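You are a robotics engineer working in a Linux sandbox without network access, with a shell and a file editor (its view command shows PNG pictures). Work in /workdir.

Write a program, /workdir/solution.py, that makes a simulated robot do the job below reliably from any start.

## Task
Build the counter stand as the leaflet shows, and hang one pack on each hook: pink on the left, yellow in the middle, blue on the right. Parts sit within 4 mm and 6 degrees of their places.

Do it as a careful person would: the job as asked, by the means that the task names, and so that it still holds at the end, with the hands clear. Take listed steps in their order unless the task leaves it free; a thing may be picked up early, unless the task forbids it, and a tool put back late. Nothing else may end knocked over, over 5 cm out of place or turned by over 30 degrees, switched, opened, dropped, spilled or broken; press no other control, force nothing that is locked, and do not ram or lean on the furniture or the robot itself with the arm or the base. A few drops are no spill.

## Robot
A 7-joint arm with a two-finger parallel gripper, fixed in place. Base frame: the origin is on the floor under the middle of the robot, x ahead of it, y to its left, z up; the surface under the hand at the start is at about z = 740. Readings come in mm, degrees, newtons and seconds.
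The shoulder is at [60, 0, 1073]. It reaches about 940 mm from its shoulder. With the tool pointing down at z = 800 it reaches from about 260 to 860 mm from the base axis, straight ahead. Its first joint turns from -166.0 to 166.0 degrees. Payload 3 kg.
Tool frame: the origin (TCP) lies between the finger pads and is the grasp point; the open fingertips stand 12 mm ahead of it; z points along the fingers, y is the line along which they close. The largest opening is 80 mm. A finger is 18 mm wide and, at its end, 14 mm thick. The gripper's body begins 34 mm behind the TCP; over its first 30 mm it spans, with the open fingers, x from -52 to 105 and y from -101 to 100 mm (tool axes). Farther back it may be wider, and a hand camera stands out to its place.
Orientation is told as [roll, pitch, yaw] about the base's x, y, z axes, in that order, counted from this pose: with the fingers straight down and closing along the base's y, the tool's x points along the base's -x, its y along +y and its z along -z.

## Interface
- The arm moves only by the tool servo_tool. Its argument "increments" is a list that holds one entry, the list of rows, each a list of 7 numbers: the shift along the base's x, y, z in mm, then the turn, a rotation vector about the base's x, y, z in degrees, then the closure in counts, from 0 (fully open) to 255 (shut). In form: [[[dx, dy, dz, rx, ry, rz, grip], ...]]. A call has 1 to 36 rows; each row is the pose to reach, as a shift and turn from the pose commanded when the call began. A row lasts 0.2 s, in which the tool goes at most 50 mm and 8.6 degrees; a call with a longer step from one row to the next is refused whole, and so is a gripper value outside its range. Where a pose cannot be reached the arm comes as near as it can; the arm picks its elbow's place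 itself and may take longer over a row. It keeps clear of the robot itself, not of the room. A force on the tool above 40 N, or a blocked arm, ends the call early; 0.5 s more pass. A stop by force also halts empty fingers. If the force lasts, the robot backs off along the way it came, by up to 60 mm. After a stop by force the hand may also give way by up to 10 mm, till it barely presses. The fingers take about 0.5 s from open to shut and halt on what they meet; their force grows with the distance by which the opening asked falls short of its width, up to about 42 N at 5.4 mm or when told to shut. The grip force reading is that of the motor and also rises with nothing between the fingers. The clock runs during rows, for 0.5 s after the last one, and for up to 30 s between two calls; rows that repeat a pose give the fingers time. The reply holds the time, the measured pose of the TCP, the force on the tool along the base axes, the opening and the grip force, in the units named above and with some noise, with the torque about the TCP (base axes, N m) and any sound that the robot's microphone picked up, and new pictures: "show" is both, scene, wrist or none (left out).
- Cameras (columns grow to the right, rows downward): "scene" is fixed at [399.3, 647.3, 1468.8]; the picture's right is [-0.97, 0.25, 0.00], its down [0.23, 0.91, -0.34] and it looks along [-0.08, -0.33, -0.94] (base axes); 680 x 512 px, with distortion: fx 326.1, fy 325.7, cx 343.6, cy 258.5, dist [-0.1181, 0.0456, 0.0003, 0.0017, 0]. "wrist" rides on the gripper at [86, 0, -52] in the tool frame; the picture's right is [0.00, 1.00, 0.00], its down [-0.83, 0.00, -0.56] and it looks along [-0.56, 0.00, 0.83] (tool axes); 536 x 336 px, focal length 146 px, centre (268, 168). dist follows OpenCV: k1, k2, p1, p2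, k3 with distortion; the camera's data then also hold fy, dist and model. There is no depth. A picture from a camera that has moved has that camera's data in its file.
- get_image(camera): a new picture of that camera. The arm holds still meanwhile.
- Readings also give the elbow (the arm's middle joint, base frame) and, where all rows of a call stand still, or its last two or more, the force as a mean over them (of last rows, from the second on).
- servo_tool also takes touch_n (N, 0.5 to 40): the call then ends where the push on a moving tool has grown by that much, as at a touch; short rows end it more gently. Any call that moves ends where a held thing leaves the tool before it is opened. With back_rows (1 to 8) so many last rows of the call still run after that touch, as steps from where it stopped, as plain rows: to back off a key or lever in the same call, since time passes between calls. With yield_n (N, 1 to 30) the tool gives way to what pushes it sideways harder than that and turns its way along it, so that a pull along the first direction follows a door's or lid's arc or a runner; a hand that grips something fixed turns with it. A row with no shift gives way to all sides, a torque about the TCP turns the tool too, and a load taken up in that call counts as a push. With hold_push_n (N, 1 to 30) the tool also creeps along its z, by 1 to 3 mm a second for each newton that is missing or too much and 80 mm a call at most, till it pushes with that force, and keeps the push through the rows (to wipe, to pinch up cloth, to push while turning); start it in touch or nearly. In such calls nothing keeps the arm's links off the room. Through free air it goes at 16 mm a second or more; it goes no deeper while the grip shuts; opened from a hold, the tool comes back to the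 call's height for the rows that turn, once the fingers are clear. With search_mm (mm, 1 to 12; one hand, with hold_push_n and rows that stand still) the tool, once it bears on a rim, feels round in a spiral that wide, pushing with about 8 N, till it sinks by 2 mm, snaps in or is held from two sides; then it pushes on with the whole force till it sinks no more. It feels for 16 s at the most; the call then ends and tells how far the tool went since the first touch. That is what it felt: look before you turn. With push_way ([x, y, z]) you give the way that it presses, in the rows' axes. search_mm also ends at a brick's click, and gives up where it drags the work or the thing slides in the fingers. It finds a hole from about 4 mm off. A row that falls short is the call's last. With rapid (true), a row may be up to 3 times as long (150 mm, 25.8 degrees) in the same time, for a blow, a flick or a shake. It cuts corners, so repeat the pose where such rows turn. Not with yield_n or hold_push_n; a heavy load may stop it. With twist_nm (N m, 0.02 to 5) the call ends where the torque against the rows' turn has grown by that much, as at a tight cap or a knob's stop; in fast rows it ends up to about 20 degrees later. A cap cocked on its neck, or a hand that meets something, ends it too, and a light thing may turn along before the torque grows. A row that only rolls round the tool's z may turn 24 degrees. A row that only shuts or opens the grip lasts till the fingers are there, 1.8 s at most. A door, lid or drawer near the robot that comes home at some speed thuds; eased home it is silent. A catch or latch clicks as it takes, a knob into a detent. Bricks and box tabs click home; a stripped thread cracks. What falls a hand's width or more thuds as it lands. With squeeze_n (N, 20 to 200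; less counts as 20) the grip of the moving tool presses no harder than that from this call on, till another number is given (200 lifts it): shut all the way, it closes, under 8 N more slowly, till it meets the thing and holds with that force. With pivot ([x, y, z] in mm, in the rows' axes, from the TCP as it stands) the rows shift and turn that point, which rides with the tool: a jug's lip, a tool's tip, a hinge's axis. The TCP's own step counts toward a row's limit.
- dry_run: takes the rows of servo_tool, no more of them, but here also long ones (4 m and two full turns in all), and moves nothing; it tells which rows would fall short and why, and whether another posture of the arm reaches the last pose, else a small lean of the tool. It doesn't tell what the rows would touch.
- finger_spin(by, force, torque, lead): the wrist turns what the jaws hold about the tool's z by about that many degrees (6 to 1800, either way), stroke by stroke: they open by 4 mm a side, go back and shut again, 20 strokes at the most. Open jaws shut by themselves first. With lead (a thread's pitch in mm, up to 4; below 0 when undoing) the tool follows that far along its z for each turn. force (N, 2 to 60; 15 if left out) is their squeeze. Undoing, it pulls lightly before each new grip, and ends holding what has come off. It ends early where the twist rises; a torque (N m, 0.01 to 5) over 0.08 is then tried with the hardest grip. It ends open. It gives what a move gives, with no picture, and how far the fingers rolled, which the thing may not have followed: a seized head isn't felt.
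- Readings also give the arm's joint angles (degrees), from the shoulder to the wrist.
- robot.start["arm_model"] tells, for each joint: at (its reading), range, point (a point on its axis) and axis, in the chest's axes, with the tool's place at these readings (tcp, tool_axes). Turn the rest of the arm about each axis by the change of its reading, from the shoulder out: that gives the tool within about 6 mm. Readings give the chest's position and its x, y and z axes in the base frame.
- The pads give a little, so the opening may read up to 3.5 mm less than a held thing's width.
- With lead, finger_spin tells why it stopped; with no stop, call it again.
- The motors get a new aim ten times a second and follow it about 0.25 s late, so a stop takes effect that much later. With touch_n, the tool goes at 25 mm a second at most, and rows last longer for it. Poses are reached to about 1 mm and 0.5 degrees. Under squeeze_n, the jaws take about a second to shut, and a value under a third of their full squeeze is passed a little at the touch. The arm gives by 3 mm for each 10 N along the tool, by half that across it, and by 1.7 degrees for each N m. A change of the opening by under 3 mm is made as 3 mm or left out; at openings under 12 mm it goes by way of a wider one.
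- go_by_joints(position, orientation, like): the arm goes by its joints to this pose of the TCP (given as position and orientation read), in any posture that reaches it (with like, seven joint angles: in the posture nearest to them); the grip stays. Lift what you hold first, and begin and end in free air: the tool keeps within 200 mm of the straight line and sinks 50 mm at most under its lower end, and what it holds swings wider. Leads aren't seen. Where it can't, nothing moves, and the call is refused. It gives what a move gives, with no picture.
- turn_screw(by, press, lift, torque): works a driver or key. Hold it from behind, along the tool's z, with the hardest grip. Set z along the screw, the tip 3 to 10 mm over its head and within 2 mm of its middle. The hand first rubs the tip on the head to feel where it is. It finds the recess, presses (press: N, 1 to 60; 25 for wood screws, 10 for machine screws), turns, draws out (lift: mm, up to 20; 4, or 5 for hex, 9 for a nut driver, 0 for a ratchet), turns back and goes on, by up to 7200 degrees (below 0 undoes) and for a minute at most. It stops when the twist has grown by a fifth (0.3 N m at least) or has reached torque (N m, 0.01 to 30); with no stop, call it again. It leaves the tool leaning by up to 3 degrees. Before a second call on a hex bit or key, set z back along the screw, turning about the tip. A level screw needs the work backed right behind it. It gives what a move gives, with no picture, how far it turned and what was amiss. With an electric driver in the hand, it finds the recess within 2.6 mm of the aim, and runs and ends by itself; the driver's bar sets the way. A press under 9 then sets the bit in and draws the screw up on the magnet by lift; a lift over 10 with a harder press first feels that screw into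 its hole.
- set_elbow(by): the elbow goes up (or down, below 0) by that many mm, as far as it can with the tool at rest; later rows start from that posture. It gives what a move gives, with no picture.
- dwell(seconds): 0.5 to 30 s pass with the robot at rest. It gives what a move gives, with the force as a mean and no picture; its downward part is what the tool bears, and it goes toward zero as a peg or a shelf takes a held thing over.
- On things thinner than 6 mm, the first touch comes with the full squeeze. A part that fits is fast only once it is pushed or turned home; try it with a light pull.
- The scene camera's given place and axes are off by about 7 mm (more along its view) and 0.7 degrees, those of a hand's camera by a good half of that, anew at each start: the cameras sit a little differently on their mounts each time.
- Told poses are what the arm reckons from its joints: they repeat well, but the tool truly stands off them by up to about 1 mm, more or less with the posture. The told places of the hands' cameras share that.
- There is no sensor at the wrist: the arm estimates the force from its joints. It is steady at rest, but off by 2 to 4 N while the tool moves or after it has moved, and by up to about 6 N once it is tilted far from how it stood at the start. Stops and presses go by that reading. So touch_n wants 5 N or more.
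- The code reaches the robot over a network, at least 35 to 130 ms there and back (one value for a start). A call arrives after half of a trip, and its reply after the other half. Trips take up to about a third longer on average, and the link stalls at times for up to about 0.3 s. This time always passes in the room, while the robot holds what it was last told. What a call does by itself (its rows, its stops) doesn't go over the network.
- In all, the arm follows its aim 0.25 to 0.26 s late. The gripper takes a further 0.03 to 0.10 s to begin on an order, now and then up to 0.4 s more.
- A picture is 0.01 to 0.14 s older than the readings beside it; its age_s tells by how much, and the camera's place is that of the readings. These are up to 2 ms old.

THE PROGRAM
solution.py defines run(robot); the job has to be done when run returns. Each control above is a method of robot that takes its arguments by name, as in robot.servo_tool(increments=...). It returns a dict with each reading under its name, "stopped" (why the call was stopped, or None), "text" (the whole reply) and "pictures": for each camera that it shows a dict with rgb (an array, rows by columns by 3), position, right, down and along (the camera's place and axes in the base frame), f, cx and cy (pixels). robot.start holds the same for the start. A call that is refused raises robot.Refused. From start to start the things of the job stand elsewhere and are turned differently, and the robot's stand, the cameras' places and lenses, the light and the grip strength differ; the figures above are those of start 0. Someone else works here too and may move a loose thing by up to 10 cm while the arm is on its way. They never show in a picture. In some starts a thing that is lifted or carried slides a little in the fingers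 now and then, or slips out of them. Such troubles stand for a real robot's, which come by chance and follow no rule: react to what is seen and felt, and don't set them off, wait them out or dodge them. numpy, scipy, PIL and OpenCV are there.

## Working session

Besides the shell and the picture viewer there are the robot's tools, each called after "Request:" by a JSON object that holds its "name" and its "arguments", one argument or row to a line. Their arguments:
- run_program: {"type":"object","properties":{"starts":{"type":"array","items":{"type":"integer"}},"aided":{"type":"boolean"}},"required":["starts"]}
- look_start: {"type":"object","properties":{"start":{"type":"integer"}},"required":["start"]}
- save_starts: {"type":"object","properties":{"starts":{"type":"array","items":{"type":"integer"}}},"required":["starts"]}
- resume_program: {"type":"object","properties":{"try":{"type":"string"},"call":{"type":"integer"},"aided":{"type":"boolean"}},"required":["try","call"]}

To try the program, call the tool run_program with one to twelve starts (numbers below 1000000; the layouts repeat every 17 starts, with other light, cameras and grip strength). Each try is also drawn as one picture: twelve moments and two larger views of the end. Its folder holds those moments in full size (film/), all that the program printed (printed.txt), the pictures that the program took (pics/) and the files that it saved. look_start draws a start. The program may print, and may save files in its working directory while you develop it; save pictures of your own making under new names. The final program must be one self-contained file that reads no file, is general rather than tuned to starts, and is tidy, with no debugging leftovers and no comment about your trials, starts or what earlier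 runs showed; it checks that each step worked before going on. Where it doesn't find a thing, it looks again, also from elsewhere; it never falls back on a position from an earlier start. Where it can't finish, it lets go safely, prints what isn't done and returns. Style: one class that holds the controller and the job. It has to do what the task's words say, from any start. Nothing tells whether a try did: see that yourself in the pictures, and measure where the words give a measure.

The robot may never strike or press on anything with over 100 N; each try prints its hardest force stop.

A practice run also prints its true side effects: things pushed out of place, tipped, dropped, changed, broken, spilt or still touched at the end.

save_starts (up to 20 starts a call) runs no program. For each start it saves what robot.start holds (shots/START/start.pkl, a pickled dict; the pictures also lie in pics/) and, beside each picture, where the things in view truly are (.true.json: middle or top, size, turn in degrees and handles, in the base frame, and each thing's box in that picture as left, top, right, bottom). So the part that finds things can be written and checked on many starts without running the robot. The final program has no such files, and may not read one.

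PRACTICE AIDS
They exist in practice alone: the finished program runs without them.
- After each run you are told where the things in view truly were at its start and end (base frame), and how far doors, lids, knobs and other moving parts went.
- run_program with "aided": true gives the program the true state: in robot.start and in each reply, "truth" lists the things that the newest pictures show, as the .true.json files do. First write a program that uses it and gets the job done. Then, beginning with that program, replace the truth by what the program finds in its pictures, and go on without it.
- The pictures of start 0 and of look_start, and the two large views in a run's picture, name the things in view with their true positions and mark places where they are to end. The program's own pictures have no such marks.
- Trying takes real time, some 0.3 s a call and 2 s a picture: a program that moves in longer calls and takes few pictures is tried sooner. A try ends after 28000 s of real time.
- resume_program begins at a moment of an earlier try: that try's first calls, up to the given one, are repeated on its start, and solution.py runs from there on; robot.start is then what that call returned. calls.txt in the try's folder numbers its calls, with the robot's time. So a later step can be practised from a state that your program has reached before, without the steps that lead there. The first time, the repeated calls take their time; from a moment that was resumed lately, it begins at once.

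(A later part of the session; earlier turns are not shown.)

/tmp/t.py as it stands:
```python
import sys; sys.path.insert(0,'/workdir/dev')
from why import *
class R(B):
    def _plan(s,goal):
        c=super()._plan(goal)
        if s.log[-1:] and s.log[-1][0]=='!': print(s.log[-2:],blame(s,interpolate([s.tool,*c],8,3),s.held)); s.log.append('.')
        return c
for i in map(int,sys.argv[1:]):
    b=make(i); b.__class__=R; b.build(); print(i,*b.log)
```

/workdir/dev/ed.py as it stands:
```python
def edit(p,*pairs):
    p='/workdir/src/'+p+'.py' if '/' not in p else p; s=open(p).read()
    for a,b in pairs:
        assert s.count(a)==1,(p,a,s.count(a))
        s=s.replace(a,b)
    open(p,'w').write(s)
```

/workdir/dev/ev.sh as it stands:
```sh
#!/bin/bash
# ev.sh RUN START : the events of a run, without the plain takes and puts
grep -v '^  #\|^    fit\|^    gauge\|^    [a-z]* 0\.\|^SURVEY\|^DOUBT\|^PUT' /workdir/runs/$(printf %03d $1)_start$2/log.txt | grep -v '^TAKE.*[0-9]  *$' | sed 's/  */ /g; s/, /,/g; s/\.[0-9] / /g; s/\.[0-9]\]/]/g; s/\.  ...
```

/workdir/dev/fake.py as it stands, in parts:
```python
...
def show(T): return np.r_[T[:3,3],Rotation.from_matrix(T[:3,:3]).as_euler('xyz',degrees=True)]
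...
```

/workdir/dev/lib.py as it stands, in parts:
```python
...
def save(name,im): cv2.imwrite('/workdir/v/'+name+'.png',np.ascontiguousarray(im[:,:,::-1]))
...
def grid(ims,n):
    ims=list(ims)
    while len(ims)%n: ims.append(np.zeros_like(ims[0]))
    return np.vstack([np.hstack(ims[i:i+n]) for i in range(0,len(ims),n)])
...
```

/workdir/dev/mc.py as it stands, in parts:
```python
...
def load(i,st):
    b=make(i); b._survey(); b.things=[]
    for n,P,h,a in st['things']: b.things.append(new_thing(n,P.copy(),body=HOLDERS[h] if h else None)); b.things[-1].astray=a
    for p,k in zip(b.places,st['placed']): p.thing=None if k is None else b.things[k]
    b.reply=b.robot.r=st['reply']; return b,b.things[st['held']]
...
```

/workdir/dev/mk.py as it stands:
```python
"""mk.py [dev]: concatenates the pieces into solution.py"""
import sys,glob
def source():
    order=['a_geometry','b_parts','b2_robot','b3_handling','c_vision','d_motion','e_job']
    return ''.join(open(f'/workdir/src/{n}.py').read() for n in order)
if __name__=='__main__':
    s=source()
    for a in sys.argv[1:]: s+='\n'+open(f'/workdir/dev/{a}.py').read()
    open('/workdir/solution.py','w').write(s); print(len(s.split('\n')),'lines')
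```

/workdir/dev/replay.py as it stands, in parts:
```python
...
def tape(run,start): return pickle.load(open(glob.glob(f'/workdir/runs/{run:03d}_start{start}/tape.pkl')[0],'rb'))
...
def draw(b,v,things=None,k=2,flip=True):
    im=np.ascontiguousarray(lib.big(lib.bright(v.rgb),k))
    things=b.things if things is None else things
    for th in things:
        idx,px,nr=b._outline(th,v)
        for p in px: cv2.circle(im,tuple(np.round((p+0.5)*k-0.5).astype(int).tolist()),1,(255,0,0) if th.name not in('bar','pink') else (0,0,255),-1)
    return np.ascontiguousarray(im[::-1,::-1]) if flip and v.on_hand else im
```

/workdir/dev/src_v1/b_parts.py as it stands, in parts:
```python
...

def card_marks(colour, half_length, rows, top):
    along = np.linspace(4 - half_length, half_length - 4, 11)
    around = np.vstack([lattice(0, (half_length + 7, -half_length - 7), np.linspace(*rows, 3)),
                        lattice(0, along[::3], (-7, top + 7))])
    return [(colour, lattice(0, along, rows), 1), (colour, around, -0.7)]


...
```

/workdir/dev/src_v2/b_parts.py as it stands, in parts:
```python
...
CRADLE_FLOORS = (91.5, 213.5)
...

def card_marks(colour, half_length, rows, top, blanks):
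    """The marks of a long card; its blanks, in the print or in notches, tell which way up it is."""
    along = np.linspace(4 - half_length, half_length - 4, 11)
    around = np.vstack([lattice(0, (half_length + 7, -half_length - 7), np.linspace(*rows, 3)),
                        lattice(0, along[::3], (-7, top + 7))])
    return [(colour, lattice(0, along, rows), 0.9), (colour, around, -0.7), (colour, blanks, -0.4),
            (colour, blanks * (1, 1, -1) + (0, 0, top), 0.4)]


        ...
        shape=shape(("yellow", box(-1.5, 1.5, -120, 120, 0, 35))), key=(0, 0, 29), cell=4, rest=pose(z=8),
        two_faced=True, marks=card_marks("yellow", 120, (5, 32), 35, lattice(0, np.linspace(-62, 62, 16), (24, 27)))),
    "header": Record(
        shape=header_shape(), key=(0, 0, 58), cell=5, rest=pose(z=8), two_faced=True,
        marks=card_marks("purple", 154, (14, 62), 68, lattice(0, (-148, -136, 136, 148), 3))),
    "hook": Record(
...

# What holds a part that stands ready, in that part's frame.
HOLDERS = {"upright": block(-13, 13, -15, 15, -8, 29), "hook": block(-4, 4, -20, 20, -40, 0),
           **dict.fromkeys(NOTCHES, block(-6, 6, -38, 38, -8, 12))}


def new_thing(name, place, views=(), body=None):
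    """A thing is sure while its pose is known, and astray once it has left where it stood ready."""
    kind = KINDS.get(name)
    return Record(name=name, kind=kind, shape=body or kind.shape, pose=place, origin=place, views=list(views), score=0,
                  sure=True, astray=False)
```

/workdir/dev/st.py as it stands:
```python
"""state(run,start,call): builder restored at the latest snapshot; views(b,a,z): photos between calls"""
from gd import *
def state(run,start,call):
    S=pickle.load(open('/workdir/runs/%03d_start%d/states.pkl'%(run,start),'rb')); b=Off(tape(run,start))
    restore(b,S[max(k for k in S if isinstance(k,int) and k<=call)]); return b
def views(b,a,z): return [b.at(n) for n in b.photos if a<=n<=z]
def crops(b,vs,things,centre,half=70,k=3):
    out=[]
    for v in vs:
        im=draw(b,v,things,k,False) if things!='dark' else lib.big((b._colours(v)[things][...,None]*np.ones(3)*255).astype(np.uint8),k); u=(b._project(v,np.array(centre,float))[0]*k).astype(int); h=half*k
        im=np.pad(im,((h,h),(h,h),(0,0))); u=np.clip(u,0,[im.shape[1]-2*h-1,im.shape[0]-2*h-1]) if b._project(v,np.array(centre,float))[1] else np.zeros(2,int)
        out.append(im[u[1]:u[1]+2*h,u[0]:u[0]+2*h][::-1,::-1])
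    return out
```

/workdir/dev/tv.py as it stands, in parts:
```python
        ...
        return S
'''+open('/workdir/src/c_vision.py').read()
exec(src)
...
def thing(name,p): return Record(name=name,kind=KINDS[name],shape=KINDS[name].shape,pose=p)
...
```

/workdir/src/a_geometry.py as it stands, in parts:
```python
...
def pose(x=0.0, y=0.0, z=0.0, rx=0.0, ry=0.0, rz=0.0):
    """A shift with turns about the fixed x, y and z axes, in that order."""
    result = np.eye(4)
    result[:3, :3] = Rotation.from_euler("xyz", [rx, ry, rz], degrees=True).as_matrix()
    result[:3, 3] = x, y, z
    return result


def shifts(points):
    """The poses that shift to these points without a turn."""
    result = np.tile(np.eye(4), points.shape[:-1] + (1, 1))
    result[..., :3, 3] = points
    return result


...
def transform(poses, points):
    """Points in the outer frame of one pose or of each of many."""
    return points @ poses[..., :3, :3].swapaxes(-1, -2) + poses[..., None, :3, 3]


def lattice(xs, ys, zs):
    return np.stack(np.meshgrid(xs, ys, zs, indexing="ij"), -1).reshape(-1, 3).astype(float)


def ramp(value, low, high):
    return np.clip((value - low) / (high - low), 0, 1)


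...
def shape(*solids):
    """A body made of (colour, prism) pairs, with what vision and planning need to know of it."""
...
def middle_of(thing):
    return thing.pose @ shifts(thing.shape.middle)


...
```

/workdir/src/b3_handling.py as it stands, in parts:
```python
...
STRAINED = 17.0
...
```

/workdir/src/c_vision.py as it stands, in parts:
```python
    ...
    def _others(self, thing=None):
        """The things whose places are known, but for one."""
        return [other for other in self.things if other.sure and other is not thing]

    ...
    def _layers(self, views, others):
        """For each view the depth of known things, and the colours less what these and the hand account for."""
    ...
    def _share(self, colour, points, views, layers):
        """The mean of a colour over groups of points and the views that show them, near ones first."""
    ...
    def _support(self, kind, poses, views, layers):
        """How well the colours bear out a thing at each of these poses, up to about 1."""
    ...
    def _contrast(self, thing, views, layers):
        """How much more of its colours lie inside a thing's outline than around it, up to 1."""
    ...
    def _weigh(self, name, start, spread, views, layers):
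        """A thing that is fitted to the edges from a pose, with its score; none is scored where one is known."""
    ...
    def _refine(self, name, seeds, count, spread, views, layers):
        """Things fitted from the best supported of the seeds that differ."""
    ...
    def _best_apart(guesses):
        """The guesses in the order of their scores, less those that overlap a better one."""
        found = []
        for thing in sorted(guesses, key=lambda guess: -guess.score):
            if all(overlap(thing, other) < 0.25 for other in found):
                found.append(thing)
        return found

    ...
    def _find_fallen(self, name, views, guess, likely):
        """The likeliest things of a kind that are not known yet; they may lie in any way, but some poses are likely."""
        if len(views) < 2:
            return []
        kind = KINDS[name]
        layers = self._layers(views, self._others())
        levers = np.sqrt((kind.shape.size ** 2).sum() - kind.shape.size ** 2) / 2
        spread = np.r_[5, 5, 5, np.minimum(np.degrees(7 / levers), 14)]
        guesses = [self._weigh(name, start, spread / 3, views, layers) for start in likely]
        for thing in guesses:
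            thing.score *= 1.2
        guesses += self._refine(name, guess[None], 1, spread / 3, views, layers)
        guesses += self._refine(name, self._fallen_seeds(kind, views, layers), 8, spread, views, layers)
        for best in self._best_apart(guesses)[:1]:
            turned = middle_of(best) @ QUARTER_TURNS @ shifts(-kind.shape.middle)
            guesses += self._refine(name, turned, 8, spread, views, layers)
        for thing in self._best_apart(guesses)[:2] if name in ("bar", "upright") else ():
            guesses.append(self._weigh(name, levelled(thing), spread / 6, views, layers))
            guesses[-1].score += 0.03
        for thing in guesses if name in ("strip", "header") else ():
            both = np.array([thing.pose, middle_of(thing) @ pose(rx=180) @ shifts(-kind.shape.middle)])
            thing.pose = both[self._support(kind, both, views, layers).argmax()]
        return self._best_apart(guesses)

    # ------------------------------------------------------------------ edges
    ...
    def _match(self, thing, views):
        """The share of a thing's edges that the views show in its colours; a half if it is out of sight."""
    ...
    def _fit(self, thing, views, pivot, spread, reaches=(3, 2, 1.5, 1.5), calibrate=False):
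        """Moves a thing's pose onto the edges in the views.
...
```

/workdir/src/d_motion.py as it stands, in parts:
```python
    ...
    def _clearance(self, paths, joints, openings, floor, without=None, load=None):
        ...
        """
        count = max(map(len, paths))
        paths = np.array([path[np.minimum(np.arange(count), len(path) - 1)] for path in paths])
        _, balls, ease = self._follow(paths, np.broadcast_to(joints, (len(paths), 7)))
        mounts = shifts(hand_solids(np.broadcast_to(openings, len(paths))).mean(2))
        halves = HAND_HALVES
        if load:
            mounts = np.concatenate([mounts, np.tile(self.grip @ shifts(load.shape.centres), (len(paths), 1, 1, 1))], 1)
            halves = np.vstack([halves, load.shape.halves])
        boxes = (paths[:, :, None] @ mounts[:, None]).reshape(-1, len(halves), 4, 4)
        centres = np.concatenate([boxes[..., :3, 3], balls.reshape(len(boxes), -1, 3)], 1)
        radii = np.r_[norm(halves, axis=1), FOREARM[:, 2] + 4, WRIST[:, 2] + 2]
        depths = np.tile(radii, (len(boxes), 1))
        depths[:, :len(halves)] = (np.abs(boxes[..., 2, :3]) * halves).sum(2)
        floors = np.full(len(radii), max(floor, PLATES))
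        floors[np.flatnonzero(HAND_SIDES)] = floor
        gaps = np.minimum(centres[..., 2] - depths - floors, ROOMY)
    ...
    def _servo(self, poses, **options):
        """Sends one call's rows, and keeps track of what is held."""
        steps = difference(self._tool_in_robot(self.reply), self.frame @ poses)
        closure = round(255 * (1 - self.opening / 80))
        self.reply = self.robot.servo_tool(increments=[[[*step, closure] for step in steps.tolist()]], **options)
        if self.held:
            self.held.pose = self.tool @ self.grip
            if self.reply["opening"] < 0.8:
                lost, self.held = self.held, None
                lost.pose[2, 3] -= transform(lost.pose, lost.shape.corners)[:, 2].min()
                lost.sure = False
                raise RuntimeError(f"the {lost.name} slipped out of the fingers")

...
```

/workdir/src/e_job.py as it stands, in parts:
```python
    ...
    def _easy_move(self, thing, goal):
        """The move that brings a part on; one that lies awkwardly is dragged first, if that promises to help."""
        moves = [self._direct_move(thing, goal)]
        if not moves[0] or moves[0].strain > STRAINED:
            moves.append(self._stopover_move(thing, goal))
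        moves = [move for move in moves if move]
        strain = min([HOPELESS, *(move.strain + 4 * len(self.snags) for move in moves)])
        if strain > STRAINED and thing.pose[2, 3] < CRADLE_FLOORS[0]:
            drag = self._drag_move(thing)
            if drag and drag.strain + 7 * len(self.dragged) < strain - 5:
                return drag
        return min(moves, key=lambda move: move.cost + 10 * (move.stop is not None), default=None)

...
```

```bash
cd /workdir/dev; ./py <<'E'
from ed import edit
edit('d_motion',('halves = np.vstack([halves, load.shape.halves])','halves = np.vstack([halves, load.shape.halves + 6])'))
edit('e_job',('if strain > STRAINED and thing.pose[2, 3] < CRADLE_FLOORS[0]:','if strain > STRAINED and thing.astray and thing.pose[2, 3] < CRADLE_FLOORS[0]:'))
E
./ev.sh 15 14 | head -20; grep -A22 SURVEY ../runs/015_start14/log.txt | grep 'strip\|header\|bar'; ./py <<'E'
from fake import *
for n,p in pickle.load(open('/workdir/dev/loose.pkl','rb'))[14]: print(n,show(p))
E
(OMP_NUM_THREADS=1 python3 /tmp/t.py 0 5 > /tmp/f1.txt 2>&1 &  OMP_NUM_THREADS=1 python3 /tmp/t.py 14 15 > /tmp/f2.txt 2>&1; wait); cat /tmp/f1.txt /tmp/f2.txt | grep -v '^The stand' | cut -c1-260
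```

```text
LOCATE strip #25
 search strip 3 0.89 [-61,344,8,0,-69,-90] | err [0 -56 3] tilt 0 0.32 [51,390,160,-89,-6,-111] 
 search strip 4 0.90 [-62,344,9,0,70,90] | err [0 -55 3] tilt 0 0.36 [-59,363,7,0,-30,90] 
FOUND strip 0.90 [-61 343 8 0 70 89]
SETDOWN header [-240 -140 0 0 0 180]
LOCATE header #85
 search header 3 0.59 [-240,-141,-1,0,-1,0] 0.28 [-217,-139,35,-178,-76,178] 
 search header 4 0.69 [-241,-139,-2,0,0,180] 0.35 [-195,-250,108,-133,48,1] 
FOUND header 0.69 [-240 -139 -1 0 0 179]
LOCATE strip #100
 search strip 3 0.94 [-62,344,7,0,71,90] | err [0 -56 5] tilt 0 0.21 [-197,311,156,-117,-9,139] 
 search strip 4 0.92 [-61,344,8,0,71,90] | err [0 -56 4] tilt 0 0.57 [-60,359,40,-180,-25,90] 
FOUND strip 0.92 [-61 343 8 0 70 89]
TAKE strip [-61 343 8 0 70 89] tool [-61 359 22 1 0 0] w 35 roll 0 cost 14 sink astray
SETDOWN strip [18 139 299 15 89 -164]
LOCATE strip #133
NOWAY [89 90 235 0 -20 150] [66 139 249 0 20 0]
NOWAY [-151 0 400 0 0 0] [66 139 249 0 20 0]
 search strip 2 0.09 [72,-34,193,-92,-65,-140] 0.04 [114,0,211,-30,-32,147] 
 search strip 3 0.19 [-264,216,227,-8,9,-179] 
    header 0.57 [-75.2 386.1   5.3   0.1   2.9 -89.9] 
    bar 0.83 [-62.7 304.6   8.1  -0.1   0.2 -88.4] 
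    bar 0.73 [-197.6   29.8    0.3    0.1    0.2   23.2] 
    strip 0.00 [-100.   300.  -284.5    0.     0.     0. ] UNSURE
LOCATE strip from call 25
leaflet [153.  371.9  -0.   -1.   30.1  -7.8]
header [-74.8 386.3   3.7  -0.1  -1.3  89.8]
strip [-62.9 358.5   8.4  -0.    0.2  89.4]
bar [-62.4 305.3   6.9   0.2   2.3 -88.3]
bar [-197.5   30.2   -0.2   -0.2    0.1   23.2]
['st:3', '!5'] start 13 end 8 min 5 at [-165.  221.  135.   -0.   -0.  -29.] ease 23 q [ 79.   9.  -7. 141.   2.  31.  54.] ['upright']
0 up:0 up:0 st:3 !5 . ba:1 ho:2 ho:2 ho:1 bl:9 pi:9 ye:9 ba:7(t0r-11) ho:1 ho:1 ho:4 bl:9 pi:9 ye:9 he:0
5 up:0 up:0 st:3 ba:0 ho:4 ho:2 ho:1 bl:9 pi:9 ye:9 ba:0 ho:1 ho:1 ho:4 bl:9 pi:9 ye:9 he:0
14 up:0 up:0 he:13 ->[150, -20, 0] L4 L4 st:0(t0) ba:1 ho:2 ho:2 ho:1 bl:9 pi:9 ye:9 ba:4 ho:1 ho:1 ho:4 bl:9 pi:9 ye:9 he:1(t0)
['ho:6', '!2'] start 5 end 14 min 2 at [ -29. -225.  131.    2.   30.  -89.] ease 24 q [ 7. 51.  5. 70. 22. 76. 46.] ['bar']
15 up:0 up:0 st:3 ba:0 ho:2 ho:4 ho:0 bl:9 pi:9 ye:9 ba:2 ho:1 ho:6 !2 . ho:2 bl:8 pi:9 ye:9 he:0
```

```bash
cd /workdir/dev; cat ls.sh; grep -n -B12 -A3 'arm was stopped' ../runs/016_start3/log.txt | cut -c1-210 | head -40; grep -n 'force stop\|stopped' ../runs/016_start16/log.txt | cut -c1-250 | head
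```

```text
#!/bin/bash
# ls.sh RUN START FROM TO : log lines between two call numbers
awk -v a=$3 -v b=$4 '/^  #[0-9]+/{n=substr($1,2)+0} n>=a&&n<=b' /workdir/runs/$(printf %03d $1)_start$2/log.txt | sed 's/  */ /g; s/ q3.*q6 [-0-9]*//' | cut -c1-${5:-170}
531-  #391 1043s move [-126.9 -154.9   84.9   -0.     1.3    5.8] F [-2.4, 3.3, -1.2] op 74.8 q3 -34 q4 145 q6 24
532-  #392 1045s set_elbow [-126.8 -155.1   85.1   -0.1    1.3    5.8] F [-2.5, 1.9, -1.3] op 74.8 q3 -12 q4 145 q6 23 out of reach, approached as far as the arm can: row 1
533-  #393 photo
534-    fit blue 0.95 [-165.1 -159.3    1.4   -0.8   69.4    4.9] moved [-0.  -0.  -0.   0.1 -0.   0.1] | truth-est [ 0.5  0.4 -1. ] tilt 69
535-  #394 1047s feel [-125.7 -155.7   74.3   -0.1    1.3    5.8] F [-2.0, 3.1, -1.4] op 74.8 q3 -11 q4 145 q6 21
536-  #395 1050s feel [-128.2 -155.9   33.1    0.4    1.1    5.3] F [-1.5, 1.3, 0.0] op 74.8 q3 -8 q4 144 q6 16
537-  #396 1053s feel [-128.2 -156.    30.5   -0.4    1.5    5.6] F [-2.6, 2.1, -0.7] op 74.8 q3 -9 q4 144 q6 15 stopped in row 7: the force on the tool changed by as much as was asked; the commanded pose now l
538-  #397 1054s move [-128.  -155.5   30.9   -0.     1.3    5.5] F [-2.2, 1.0, -0.9] op 75.1 q3 -8 q4 144 q6 15
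539-  #398 1056s move [-127.7 -155.2   30.9    0.2    1.8    5.6] F [-1.8, 2.1, -1.2] op 61.8 q3 -8 q4 143 q6 16
540-  #399 1059s feel [-128.3 -155.4   83.1    0.2    1.8    5.6] F [-1.9, 2.5, -1.8] op 61.8 q3 -12 q4 145 q6 23
541-PUT blue [-48.9 -85.8 145.1   0.    0.    0. ]
542-  #400 1061s move [-128.3 -155.5  100.3    0.1    1.7    5.6] F [-0.1, 1.1, -0.9] op 22.4 q3 -13 q4 146 q6 26 stopped in row 1: the held thing left the tool; the commanded pose is now the measured one
543:MISHAP the arm was stopped on its way
544-SETDOWN blue [-40.2 139.9 304.9   1.4  89.3   1.4]
545-  #401 1068s move [  5.3 140.  359.6   0.4  21.9   0.2] F [-2.7, 2.9, -1.3] op 0.0 q3 10 q4 96 q6 94
546-MISHAP the blue slipped out of the fingersgrep: ../runs/016_start16/log.txt: No such file or directory
```

```bash
cd /workdir/dev; ./py <<'E'
import pickle,glob,collections
c=collections.Counter()
for f in glob.glob('/workdir/runs/01[56]_start*/tape.pkl'):
    for n,k,r in pickle.load(open(f,'rb')):
        if r.get('stopped'): c[r['stopped'][:70]]+=1
print(c)
E
./ev.sh 16 5 150 | head -70
```

```text
Counter({'stopped in row 5: the force on the tool changed by as much as was aske': 42, 'stopped in row 6: the force on the tool changed by as much as was aske': 23, 'stopped in row 14: the force on the tool changed by as much as was ask': 20, 'stopped in row 4: the force on the tool changed by as much as was aske': 15, 'stopped in row 12: the force on the tool changed by as much as was ask': 9, 'stopped in row 10: the force on the tool changed by as much as was ask': 7, 'stopped in row 13: the force on the tool changed by as much as was ask': 7, 'stopped in row 7: the force on the tool changed by as much as was aske': 6, 'stopped in row 11: the force on the tool changed by as much as was ask': 4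, 'stopped in row 6: the held thing left the tool; the commanded pose is ': 4, 'stopped in row 8: the force on the tool changed by as much as was aske': 3, 'stopped in row 4: the held thing left the tool; the commanded pose is ': 2, 'stopped in row 15: the force on the tool changed by as much as was ask': 2, 'stopped in row 1: the held thing left the tool; the commanded pose is ': 1, 'stopped in row 9: the force on the tool changed by as much as was aske': 1, 'stopped in row 7: the held thing left the tool; the commanded pose is ': 1, 'stopped in row 15: the held thing left the tool; the commanded pose is': 1, 'stopped in row 12: the held thing left the tool; the commanded pose is': 1, 'stopped in row 8: the held thing left the tool; the commanded pose is ': 1, 'stopped in row 17: the held thing left the tool; the commanded pose is': 1, 'stopped in row 25: the held thing left the tool; the commanded pose is': 1, 'stopped in row 20: the force on the tool changed by as much as was ask': 1, 'stopped in row 5: the held thing left the tool; the commanded pose is ': 1, 'stopped in row 13: the held thing left the tool; the commanded pose is': 1})
MISHAP the upright slipped out of the fingers
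LOCATE upright #44
 search upright 3 0.80 [18,58,19,116,84,123] | err [0 0 1] tilt 93 0.09 [63,-255,8,-1,1,-14] 
 search upright 4 0.82 [19,58,21,138,86,145] | err [0 0 1] tilt 93 0.29 [149,272,191,156,-81,-100] 
FOUND upright 0.82 [18 58 21 138 86 145]
TAKE upright [18 58 21 138 86 145] tool [135 72 20 -2 -3 -173] w 19 roll 0 cost 10 astray
DROP strip [-143 0 86 0 0 0]
MISHAP the strip slipped out of the fingers
LOCATE strip #107
 search strip 3 0.54 [-161,3,32,180,26,0] 0.50 [-154,3,10,1,85,-179] 
 search strip 4 0.47 [-160,3,33,-180,24,0] 0.37 [-155,-12,8,43,90,-137] 
 search strip 3 0.76 [-167,2,-3,-1,-5,179] 0.39 [-200,103,108,-132,15,48] 
 search strip 4 0.50 [-158,0,26,176,64,-4] 0.00 [-72,332,8,2,2,101] 
 search strip 3 0.54 [-164,5,8,0,-19,180] 0.48 [-168,4,25,0,-86,179] 
 search strip 4 0.48 [-172,0,24,-6,-78,-174] 0.44 [-154,18,10,1,88,-179] 
 search strip 3 0.49 [-170,5,21,-179,80,-179] 0.37 [-194,-123,125,-87,-18,-5] 
 search strip 4 0.41 [-159,3,11,-5,53,175] 0.29 [-166,-23,28,-175,-66,-4] 
 search strip 3 0.70 [-159,-17,6,-3,4,1] 0.47 [-167,-17,27,-179,47,-179] 
 search strip 4 0.48 [-166,-17,9,-1,17,0] 0.42 [-154,39,10,76,89,-103] 
 search strip 3 0.86 [-164,1,35,180,-2,180] 0.50 [-124,23,83,-152,18,-148] 
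 search strip 4 0.51 [-167,1,28,-180,40,180] 0.36 [-171,1,13,1,62,0] 
 search strip 3 0.54 [-120,30,86,157,7,19] 0.46 [-137,21,62,64,-62,144] 
 search strip 3 0.16 [-204,-372,162,-92,14,174] 0.03 [-98,0,16,0,-1,1] 
FOUND strip 0.48 [-172 0 23 -6 -78 -173]
TAKE strip [-172 0 23 6 78 6] tool [-155 0 38 0 -1 90] w 34 roll 0 cost 13 sink astray
MISHAP the strip is no longer where it was
LOCATE strip #229
 search strip 3 0.51 [-162,2,32,180,25,0] 0.49 [-153,2,11,24,89,-156] 
 search strip 4 0.48 [-160,1,34,180,23,0] 0.38 [-154,-5,11,162,83,-17] 
 search strip 3 0.57 [-161,2,33,-180,28,0] 0.47 [-160,3,16,-1,48,178] 
 search strip 3 0.60 [-167,4,29,-180,-35,0] 0.30 [-166,3,13,-1,-48,-179] 
 search strip 3 0.64 [-170,1,21,3,73,2] 0.63 [-174,7,0,0,21,0] 
 search strip 3 0.80 [-165,4,35,180,0,-180] 0.68 [-140,-1,33,-174,74,6] 
 search strip 3 0.88 [-173,1,24,4,79,3] 0.71 [-193,22,1,-4,85,-4] 
 search strip 4 0.50 [-166,1,31,-179,-36,-1] 0.33 [-170,25,10,-9,-80,-171] 
 search strip 3 0.57 [-171,0,23,5,77,4] 0.12 [53,290,145,-57,-18,-49] 
 search strip 3 0.16 [-198,-373,140,-84,15,-179] 0.03 [-99,0,16,0,-1,1] 
FOUND strip 0.50 [-166 1 31 -178 -35 0]
TAKE strip [-166 1 31 -178 -35 0] tool [-165 25 30 38 18 -76] w 2 roll 17 cost 22 astray
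SETDOWN strip [-9 155 299 51 89 -8]
LOCATE strip #319
 search strip 3 1.05 [5,128,300,-4,86,113] 0.60 [-21,153,318,-21,-77,138] 
 search strip 4 0.90 [5,128,299,34,90,152] 0.39 [-3,141,316,180,1,118] 
FOUND strip 0.90 [4 128 299 34 89 152]
TAKE strip [4 128 299 -34 -89 -27] tool [-36 141 299 -89 0 27] w 3 roll 0 cost 0 astray
DROP bar [-164 86 314 0 0 32]
MISHAP the bar slipped out of the fingers
LOCATE bar #367
 search bar 3 0.43 [-166,75,33,176,2,28] | err [5 -8 11] tilt 74 0.31 [-96,71,122,-31,1,42] 
 search bar 4 0.70 [-172,62,30,-41,78,-13] | err [1 -2 1] tilt 74 0.32 [-204,59,96,-90,-61,-45] 
FOUND bar 0.70 [-171 62 30 -41 77 -13]
LOCATE strip #382
 search strip 3 0.82 [-98,0,15,0,-8,0] 0.43 [-111,-1,31,175,77,176] 
 search strip 4 0.73 [-101,-1,16,0,3,0] 0.26 [-134,83,118,-127,-11,25] 
FOUND strip 0.73 [-101 0 15 0 2 0]
TAKE bar [-171 62 30 -41 77 -13] tool [-216 168 28 -14 52 106] w 21 roll 0 cost 23 astray
DROP hook [-88 84 164 0 0 0]
MISHAP the hook slipped out of the fingers
LOCATE hook #457
 search hook 3 0.58 [-134,44,7,92,-2,-56] | err [0 0 1] tilt 90 0.37 [-295,77,23,3,0,-94] 
 search hook 4 0.72 [-134,44,7,90,0,-56] | err [0 0 1] tilt 90 0.45 [-294,-17,16,176,-3,152] 
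FOUND hook 0.72 [-134 44 7 89 0 -56]
TAKE hook [-134 44 7 89 0 -56] tool [-144 88 19 0 45 124] w 2 roll 0 cost 29 astray
SETDOWN hook [1 -142 305 138 90 -101]
LOCATE hook #489
 search hook 3 0.62 [0,-144,304,-32,90,86] | err [0 0 1] tilt 90 0.51 [-266,-38,55,25,-18,85] 
 search hook 4 0.83 [0,-143,305,-49,90,71] | err [0 0 0] tilt 90 0.60 [-175,-228,70,36,-35,84] 
FOUND hook 0.83 [0 -143 304 -48 89 71]
TAKE hook [0 -143 304 -48 89 71] tool [6 -155 353 0 -44 -60] w 8 roll 0 cost 9 astray
MISHAP the blue slipped out of the fingers
```

```bash
cd /workdir/dev; cat srch.py off.py | cut -c1-220; ./ls.sh 16 5 105 122 140 | grep -v 'move\|set_elbow'
```

```text
"""re-runs every logged search of some runs offline"""
from st import *
import warnings; warnings.simplefilter('ignore')
def searches(run,start):
    L=open('/workdir/runs/%03d_start%d/log.txt'%(run,start)).read().split('\n'); ph=[]; key=None
    for l in L:
        m=re.match(r'  #(\d+) photo',l)
        if m: ph.append(int(m.group(1)))
        if l.startswith('LOCATE'): key=int(l.split()[-1])
        if l.startswith('    search'):
            w=l.split(); yield key,w[1],ph[-int(w[2]):],(nums(l[l.index(w[2]+' ')+2:].split('|')[0])[:7] if len(w)>3 else None)
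def truth_of(b,n,th):
    c=transform(b.frame@th.pose,th.shape.middle[None])[0]
    T=sorted(b.t[n][2].get('truth',[]),key=lambda t:norm(t['centre']-c))[:1]
    return ' '.join('| err %s tilt %s'%((t['centre']-c)@b.frame[:3,:3],t['tilt']) for t in T if norm(t['centre']-c)<60)
if __name__=='__main__':
  only=[a for a in sys.argv[1:] if ':' not in a]
  for a in sys.argv[1:]:
    if ':' not in a: continue
    run,start=map(int,a.split(':')); prev=None
    for key,name,ph,old in searches(run,start):
        if only and name not in only or len(ph)<4 and 'far' not in only: prev=old; continue
        b=state(run,start,key); vs=[b.at(n) for n in ph]; t=time.time()
        lost=next(x for x in b.things if not x.sure and x.name==name)
        f=b._find_fallen(name,vs,pose(*prev[1:]) if len(ph)==4 and prev else lost.pose,[b._goal(p) for p in b._open() if p.name==name]); prev=old
        print(a,ph[0],name,'old',old and '%.2f %s'%(old[0],[int(x) for x in old[1:]]),'new',*['%.2f %s %s'%(x.score,show(x.pose).round().astype(int).tolist(),truth_of(b,ph[-1],x)) for x in f[:1]],'2nd %.2f'%f[1].score if
"""offline survey from a tape's photos"""
from replay import *
import re
class Off(StandBuilder):
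    def __init__(s,t):
        s.t=t; super().__init__(Replay(t)); s.photos=[n for n,c in enumerate(t) if c[0]=='get_image' and 'wrist' in c[2]['pictures']]
    def at(s,n):
        s.reply=next(s.t[k][2] for k in range(n,-1,-1) if 'position' in s.t[k][2]); return s._view(unpack(s.t[n][2]))
    def _photo(s,camera='wrist'): return s._view(s.robot.start,camera)
    def _look_from(s,goals):
        out=[]
        for g in goals:
            for n in s.photos[:12]:
                s.reply=next(s.t[k][2] for k in range(n,-1,-1) if 'position' in s.t[k][2])
                if norm(s.tool[:3,3]-g[:3,3])<30: out.append(s.at(n)); break
        s.seen=getattr(s,'seen',[])+out
        return out
def surveyed(run,start,fresh=False):
    import os
    b=Off(tape(run,start)); f=f'/tmp/sv_{run}_{start}.pkl'
    if os.path.exists(f) and not fresh:
        b.__dict__.update(pickle.load(open(f,'rb')))
        for th in b.things:
            if th.name in KINDS: th.kind=KINDS[th.name]; th.shape=th.kind.shape
    else:
        b._survey(); pickle.dump({k:v for k,v in b.__dict__.items() if k in('frame','eye','mount','white','table_tint','hand_rim','room','things','seen')},open(f,'wb'))
    return b
if __name__=='__main__':
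    ims=[]
    for a in sys.argv[1:]:
        run,start=map(int,a.split(':')); t=time.time(); b=surveyed(run,start,True)
        print(start,show(b.frame)[2:],'base %.2f %.2f'%(b.things[0].score,b._match(b.things[0],b.seen[:4])),' '.join('%s%.2f/%.2f%s'%(t.name[:2],t.score,b._match(t,b.seen[:4]),'' if t.sure else '?') for t in b.things[1:]
 #106 photo
LOCATE strip from call 107
 #109 photo
 #111 photo
 #113 photo
 search strip 3 0.54 [-161, 3, 32, 180, 26, 0] 0.50 [-154, 3, 10, 1, 85, -179] 
 #115 photo
 #117 photo
 #119 photo
 #121 photo
 search strip 4 0.47 [-160, 3, 33, -180, 24, 0] 0.37 [-155, -12, 8, 43, 90, -137] 
```

```bash
cd /workdir/dev; cat st.py | cut -c1-200; grep -n 'def ' lib.py replay.py; ./py <<'E'
from st import *
from lib import save
b=state(16,5,107); vs=[b.at(n) for n in (115,117,119,121)]
im=np.vstack([np.hstack([v.rgb for v in vs[:2]]),np.hstack([v.rgb for v in vs[2:]])])
cv2.imwrite('/workdir/v/s165.png',im[...,::-1])
E
```

```text
"""state(run,start,call): builder restored at the latest snapshot; views(b,a,z): photos between calls"""
from gd import *
def state(run,start,call):
    S=pickle.load(open('/workdir/runs/%03d_start%d/states.pkl'%(run,start),'rb')); b=Off(tape(run,start))
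    restore(b,S[max(k for k in S if isinstance(k,int) and k<=call)]); return b
def views(b,a,z): return [b.at(n) for n in b.photos if a<=n<=z]
def crops(b,vs,things,centre,half=70,k=3):
    out=[]
    for v in vs:
        im=draw(b,v,things,k,False) if things!='dark' else lib.big((b._colours(v)[things][...,None]*np.ones(3)*255).astype(np.uint8),k); u=(b._project(v,np.array(centre,float))[0]*k).astype(int); h=ha
        im=np.pad(im,((h,h),(h,h),(0,0))); u=np.clip(u,0,[im.shape[1]-2*h-1,im.shape[0]-2*h-1]) if b._project(v,np.array(centre,float))[1] else np.zeros(2,int)
        out.append(im[u[1]:u[1]+2*h,u[0]:u[0]+2*h][::-1,::-1])
    return out
lib.py:2:def load_start(i): return pickle.load(open(f'/workdir/shots/{i}/start.pkl','rb'))
lib.py:3:def load_pic(path):
lib.py:8:def K(c): return np.array([[c['f'],0,c['cx']],[0,c.get('fy',c['f']),c['cy']],[0,0,1.]])
lib.py:9:def Rc(c): return np.array([c['right'],c['down'],c['along']],float)
lib.py:10:def proj(c,P):
lib.py:17:def ray(c,uv):
lib.py:22:def onz(c,uv,z):
lib.py:24:def onplane(c,uv,axis,v):
lib.py:26:def tri(obs):
lib.py:31:def ortho(c,o,ex,ey,w,h,s=1.0,interp=cv2.INTER_CUBIC):
lib.py:36:def save(name,im): cv2.imwrite('/workdir/v/'+name+'.png',np.ascontiguousarray(im[:,:,::-1]))
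lib.py:37:def big(im,k): return cv2.resize(im,None,fx=k,fy=k,interpolation=cv2.INTER_CUBIC)
lib.py:38:def grid(ims,n):
lib.py:42:def shot(run,n):
lib.py:46:def W(run,n): return shot(run,n)['pictures']['wrist']
lib.py:47:def bright(im,g=0.7): return (255*np.clip(im/200.,0,1)**g).astype(np.uint8)
lib.py:48:def lab(im,t):
lib.py:50:def crop(c,x,y,w,h,k,flip=True):
lib.py:54:def survey(i):
replay.py:7:def show(T): return np.r_[T[:3,3],Rotation.from_matrix(T[:3,:3]).as_euler('xyz',degrees=True)]
replay.py:9:def unpack(r):
replay.py:13:def tape(run,start): return pickle.load(open(glob.glob(f'/workdir/runs/{run:03d}_start{start}/tape.pkl')[0],'rb'))
replay.py:16:    def __init__(s,t,stop=10**9): s.t,s.n,s.stop=t,0,stop; s.start=unpack(t[0][2])
replay.py:17:    def __getattr__(s,name):
replay.py:18:        def call(**k):
replay.py:22:def upto(run,start,stop,cls=None):
replay.py:27:def view_at(b,n):
replay.py:32:def draw(b,v,things=None,k=2,flip=True):
```

View /workdir/v/s165.png

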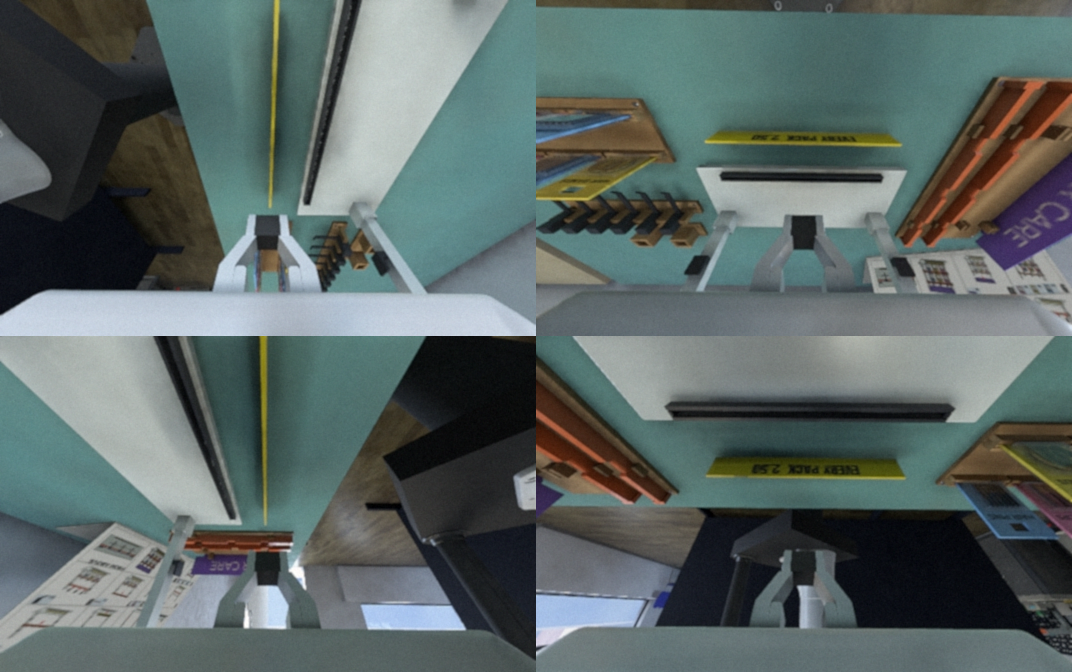

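```bash
cd /workdir/dev; ./py <<'E'
from st import *
from lib import save,grid
b=state(16,5,107); vs=[b.at(n) for n in (115,117,119,121)]
L=b._layers(vs,b._others())
ths=[]
for P in (pose(-165,2,35,180,0,0),pose(-165,2,0,0,0,0),pose(-160,3,33,180,24,0)):
    t=new_thing('strip',P); b._fit(t,vs,middle_of(t),(3,3,1,0.3,1,1)); ths.append(t)
    print(show(t.pose),'sup %.2f match %.2f con %.2f'%(b._support(t.kind,t.pose[None],vs,L)[0],b._match(t,vs),b._contrast(t,vs,L)),[('%.2f'%b._share(c,transform(t.pose[None],p),vs,L)[0]) for c,p,w in t.kind.marks])
ims=[]
for v in vs:
    ims.append(draw(b,v,ths[:1],1,False))
for l in L: ims.append((np.clip(l['yellow'],0,1)[...,None]*np.ones(3)*255).astype(np.uint8))
save('s165',grid(ims,2))
E
```

```text
[-163.8    2.    34.7 -180.    -0.2   -0.2] sup 0.56 match 0.87 con 0.91 ['0.97', '0.45', '0.99', '0.99']
[-163.7    2.    -0.3    0.    -0.2   -0.2] sup 0.59 match 0.87 con 0.91 ['0.94', '0.36', '0.99', '0.99']
[-160.4    4.3   33.5  180.    23.6   -0.1] sup 0.70 match 0.38 con 0.39 ['0.59', '0.14', '0.33', '0.99']
```

View /workdir/v/s165.png

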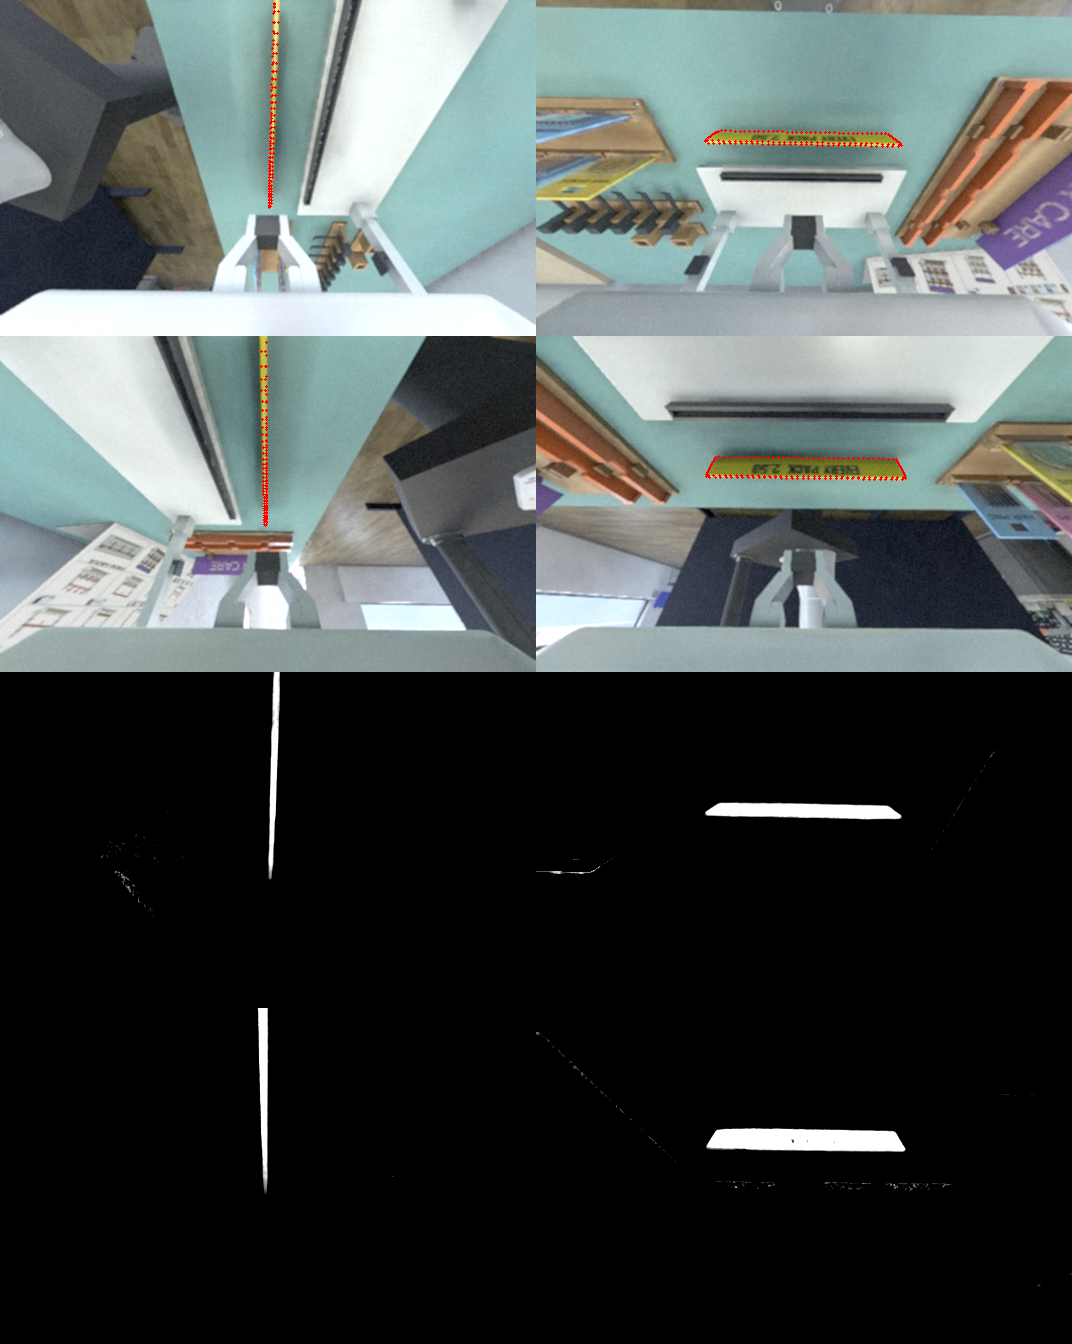

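```bash
cd /workdir/dev; ./py <<'E'
from ed import edit
edit('b_parts',('''def card_marks(colour, half_length, rows, top, blanks):
    """The marks of a long card; its blanks, in the print or in notches, tell which way up it is."""
    along = np.linspace(4 - half_length, half_length - 4, 11)
    around = np.vstack([lattice(0, (half_length + 7, -half_length - 7), np.linspace(*rows, 3)),
                        lattice(0, along[::3], (-7, top + 7))])
    return [(colour, lattice(0, along, rows), 0.9), (colour, around, -0.7), (colour, blanks, -0.4),
            (colour, blanks * (1, 1, -1) + (0, 0, top), 0.4)]
''','''def card_marks(colour, half_length, rows, top):
    along = np.linspace(4 - half_length, half_length - 4, 11)
    around = np.vstack([lattice(0, (half_length + 7, -half_length - 7), np.linspace(*rows, 3)),
                        lattice(0, along[::3], (-7, top + 7))])
    return [(colour, lattice(0, along, rows), 1.15), (colour, around, -0.7)]
'''),
('''marks=card_marks("yellow", 120, (5, 32), 35, lattice(0, np.linspace(-62, 62, 16), (24, 27)))),''','''marks=card_marks("yellow", 120, (4, 31), 35)),'''),
('''        marks=card_marks("purple", 154, (14, 62), 68, lattice(0, (-148, -136, 136, 148), 3))),''','''        marks=card_marks("purple", 154, (12, 56, 63), 68)),'''),
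('''


# What holds a part that stands ready''','''
# Points in a card's print or in its notches, which tell which way up it is.
BLANKS = {"strip": lattice(0, np.linspace(-62, 62, 40), (23, 25.5, 28)),
          "header": lattice(0, (-149, -142, -135, 135, 142, 149), (2, 4))}

# What holds a part that stands ready'''))
edit('c_vision',('''        guesses += self._refine(name, guess[None], 1, spread / 3, views, layers)
''','''        guesses.append(self._weigh(name, guess, spread / 3, views, layers))
        guesses += self._refine(name, guess[None], 1, spread / 3, views, layers)
'''),
('''        for thing in self._best_apart(guesses)[:2] if name in ("bar", "upright") else ():''','''        for thing in self._best_apart(guesses)[:2] if kind.shape.size.max() > 200 else ():'''),
('''        for thing in guesses if name in ("strip", "header") else ():
            both = np.array([thing.pose, middle_of(thing) @ pose(rx=180) @ shifts(-kind.shape.middle)])
            thing.pose = both[self._support(kind, both, views, layers).argmax()]
        return self._best_apart(guesses)
''','''        guesses = self._best_apart(guesses)
        for thing in guesses if name in BLANKS else ():
            self._tell_top(thing, views, layers)
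        return guesses

    def _tell_top(self, thing, views, layers):
        """Turns a card's pose upside down if its blanks show better that way."""
        colour, plains = thing.shape.colours[0], []
        for view, layer in zip(views, layers):
            light = view.rgb.max(2) * np.maximum(layer[colour], 0)
            plain = ramp(light / (cv2.dilate(light, np.ones((7, 7), np.uint8)) + 1), 0.5, 0.95)
            plains.append({**layer, colour: np.where(layer[colour] < 0, -1, plain)})
        both = np.array([thing.pose, middle_of(thing) @ pose(rx=180) @ shifts(-thing.shape.middle)])
        self.tops = self._share(colour, transform(both, BLANKS[thing.name]), views, plains)
        thing.pose = both[self.tops.argmin()]
'''))
edit('d_motion',('''            if self.reply["opening"] < 0.8:''','''            if self.reply["opening"] < 0.36 * self.held_width or "left the tool" in (self.reply["stopped"] or ""):'''))
E
grep -l 'search \(strip\|header\)' ../runs/01[4-6]_start*/log.txt | sed 's/.*runs.0*\([0-9]*\)_start\([0-9]*\).*/\1:\2/' | tr '\n' ' '; tail -3 srch.py
```

```text
14:13 14:14 14:6 14:8 15:13 15:14 16:0 16:12 16:15 16:3 16:5         lost=next(x for x in b.things if not x.sure and x.name==name)
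        f=b._find_fallen(name,vs,pose(*prev[1:]) if len(ph)==4 and prev else lost.pose,[b._goal(p) for p in b._open() if p.name==name]); prev=old
        print(a,ph[0],name,'old',old and '%.2f %s'%(old[0],[int(x) for x in old[1:]]),'new',*['%.2f %s %s'%(x.score,show(x.pose).round().astype(int).tolist(),truth_of(b,ph[-1],x)) for x in f[:1]],'2nd %.2f'%f[1].score if len(f)>1 else '','%.0fs'%(time.time()-t),flush=True)
```

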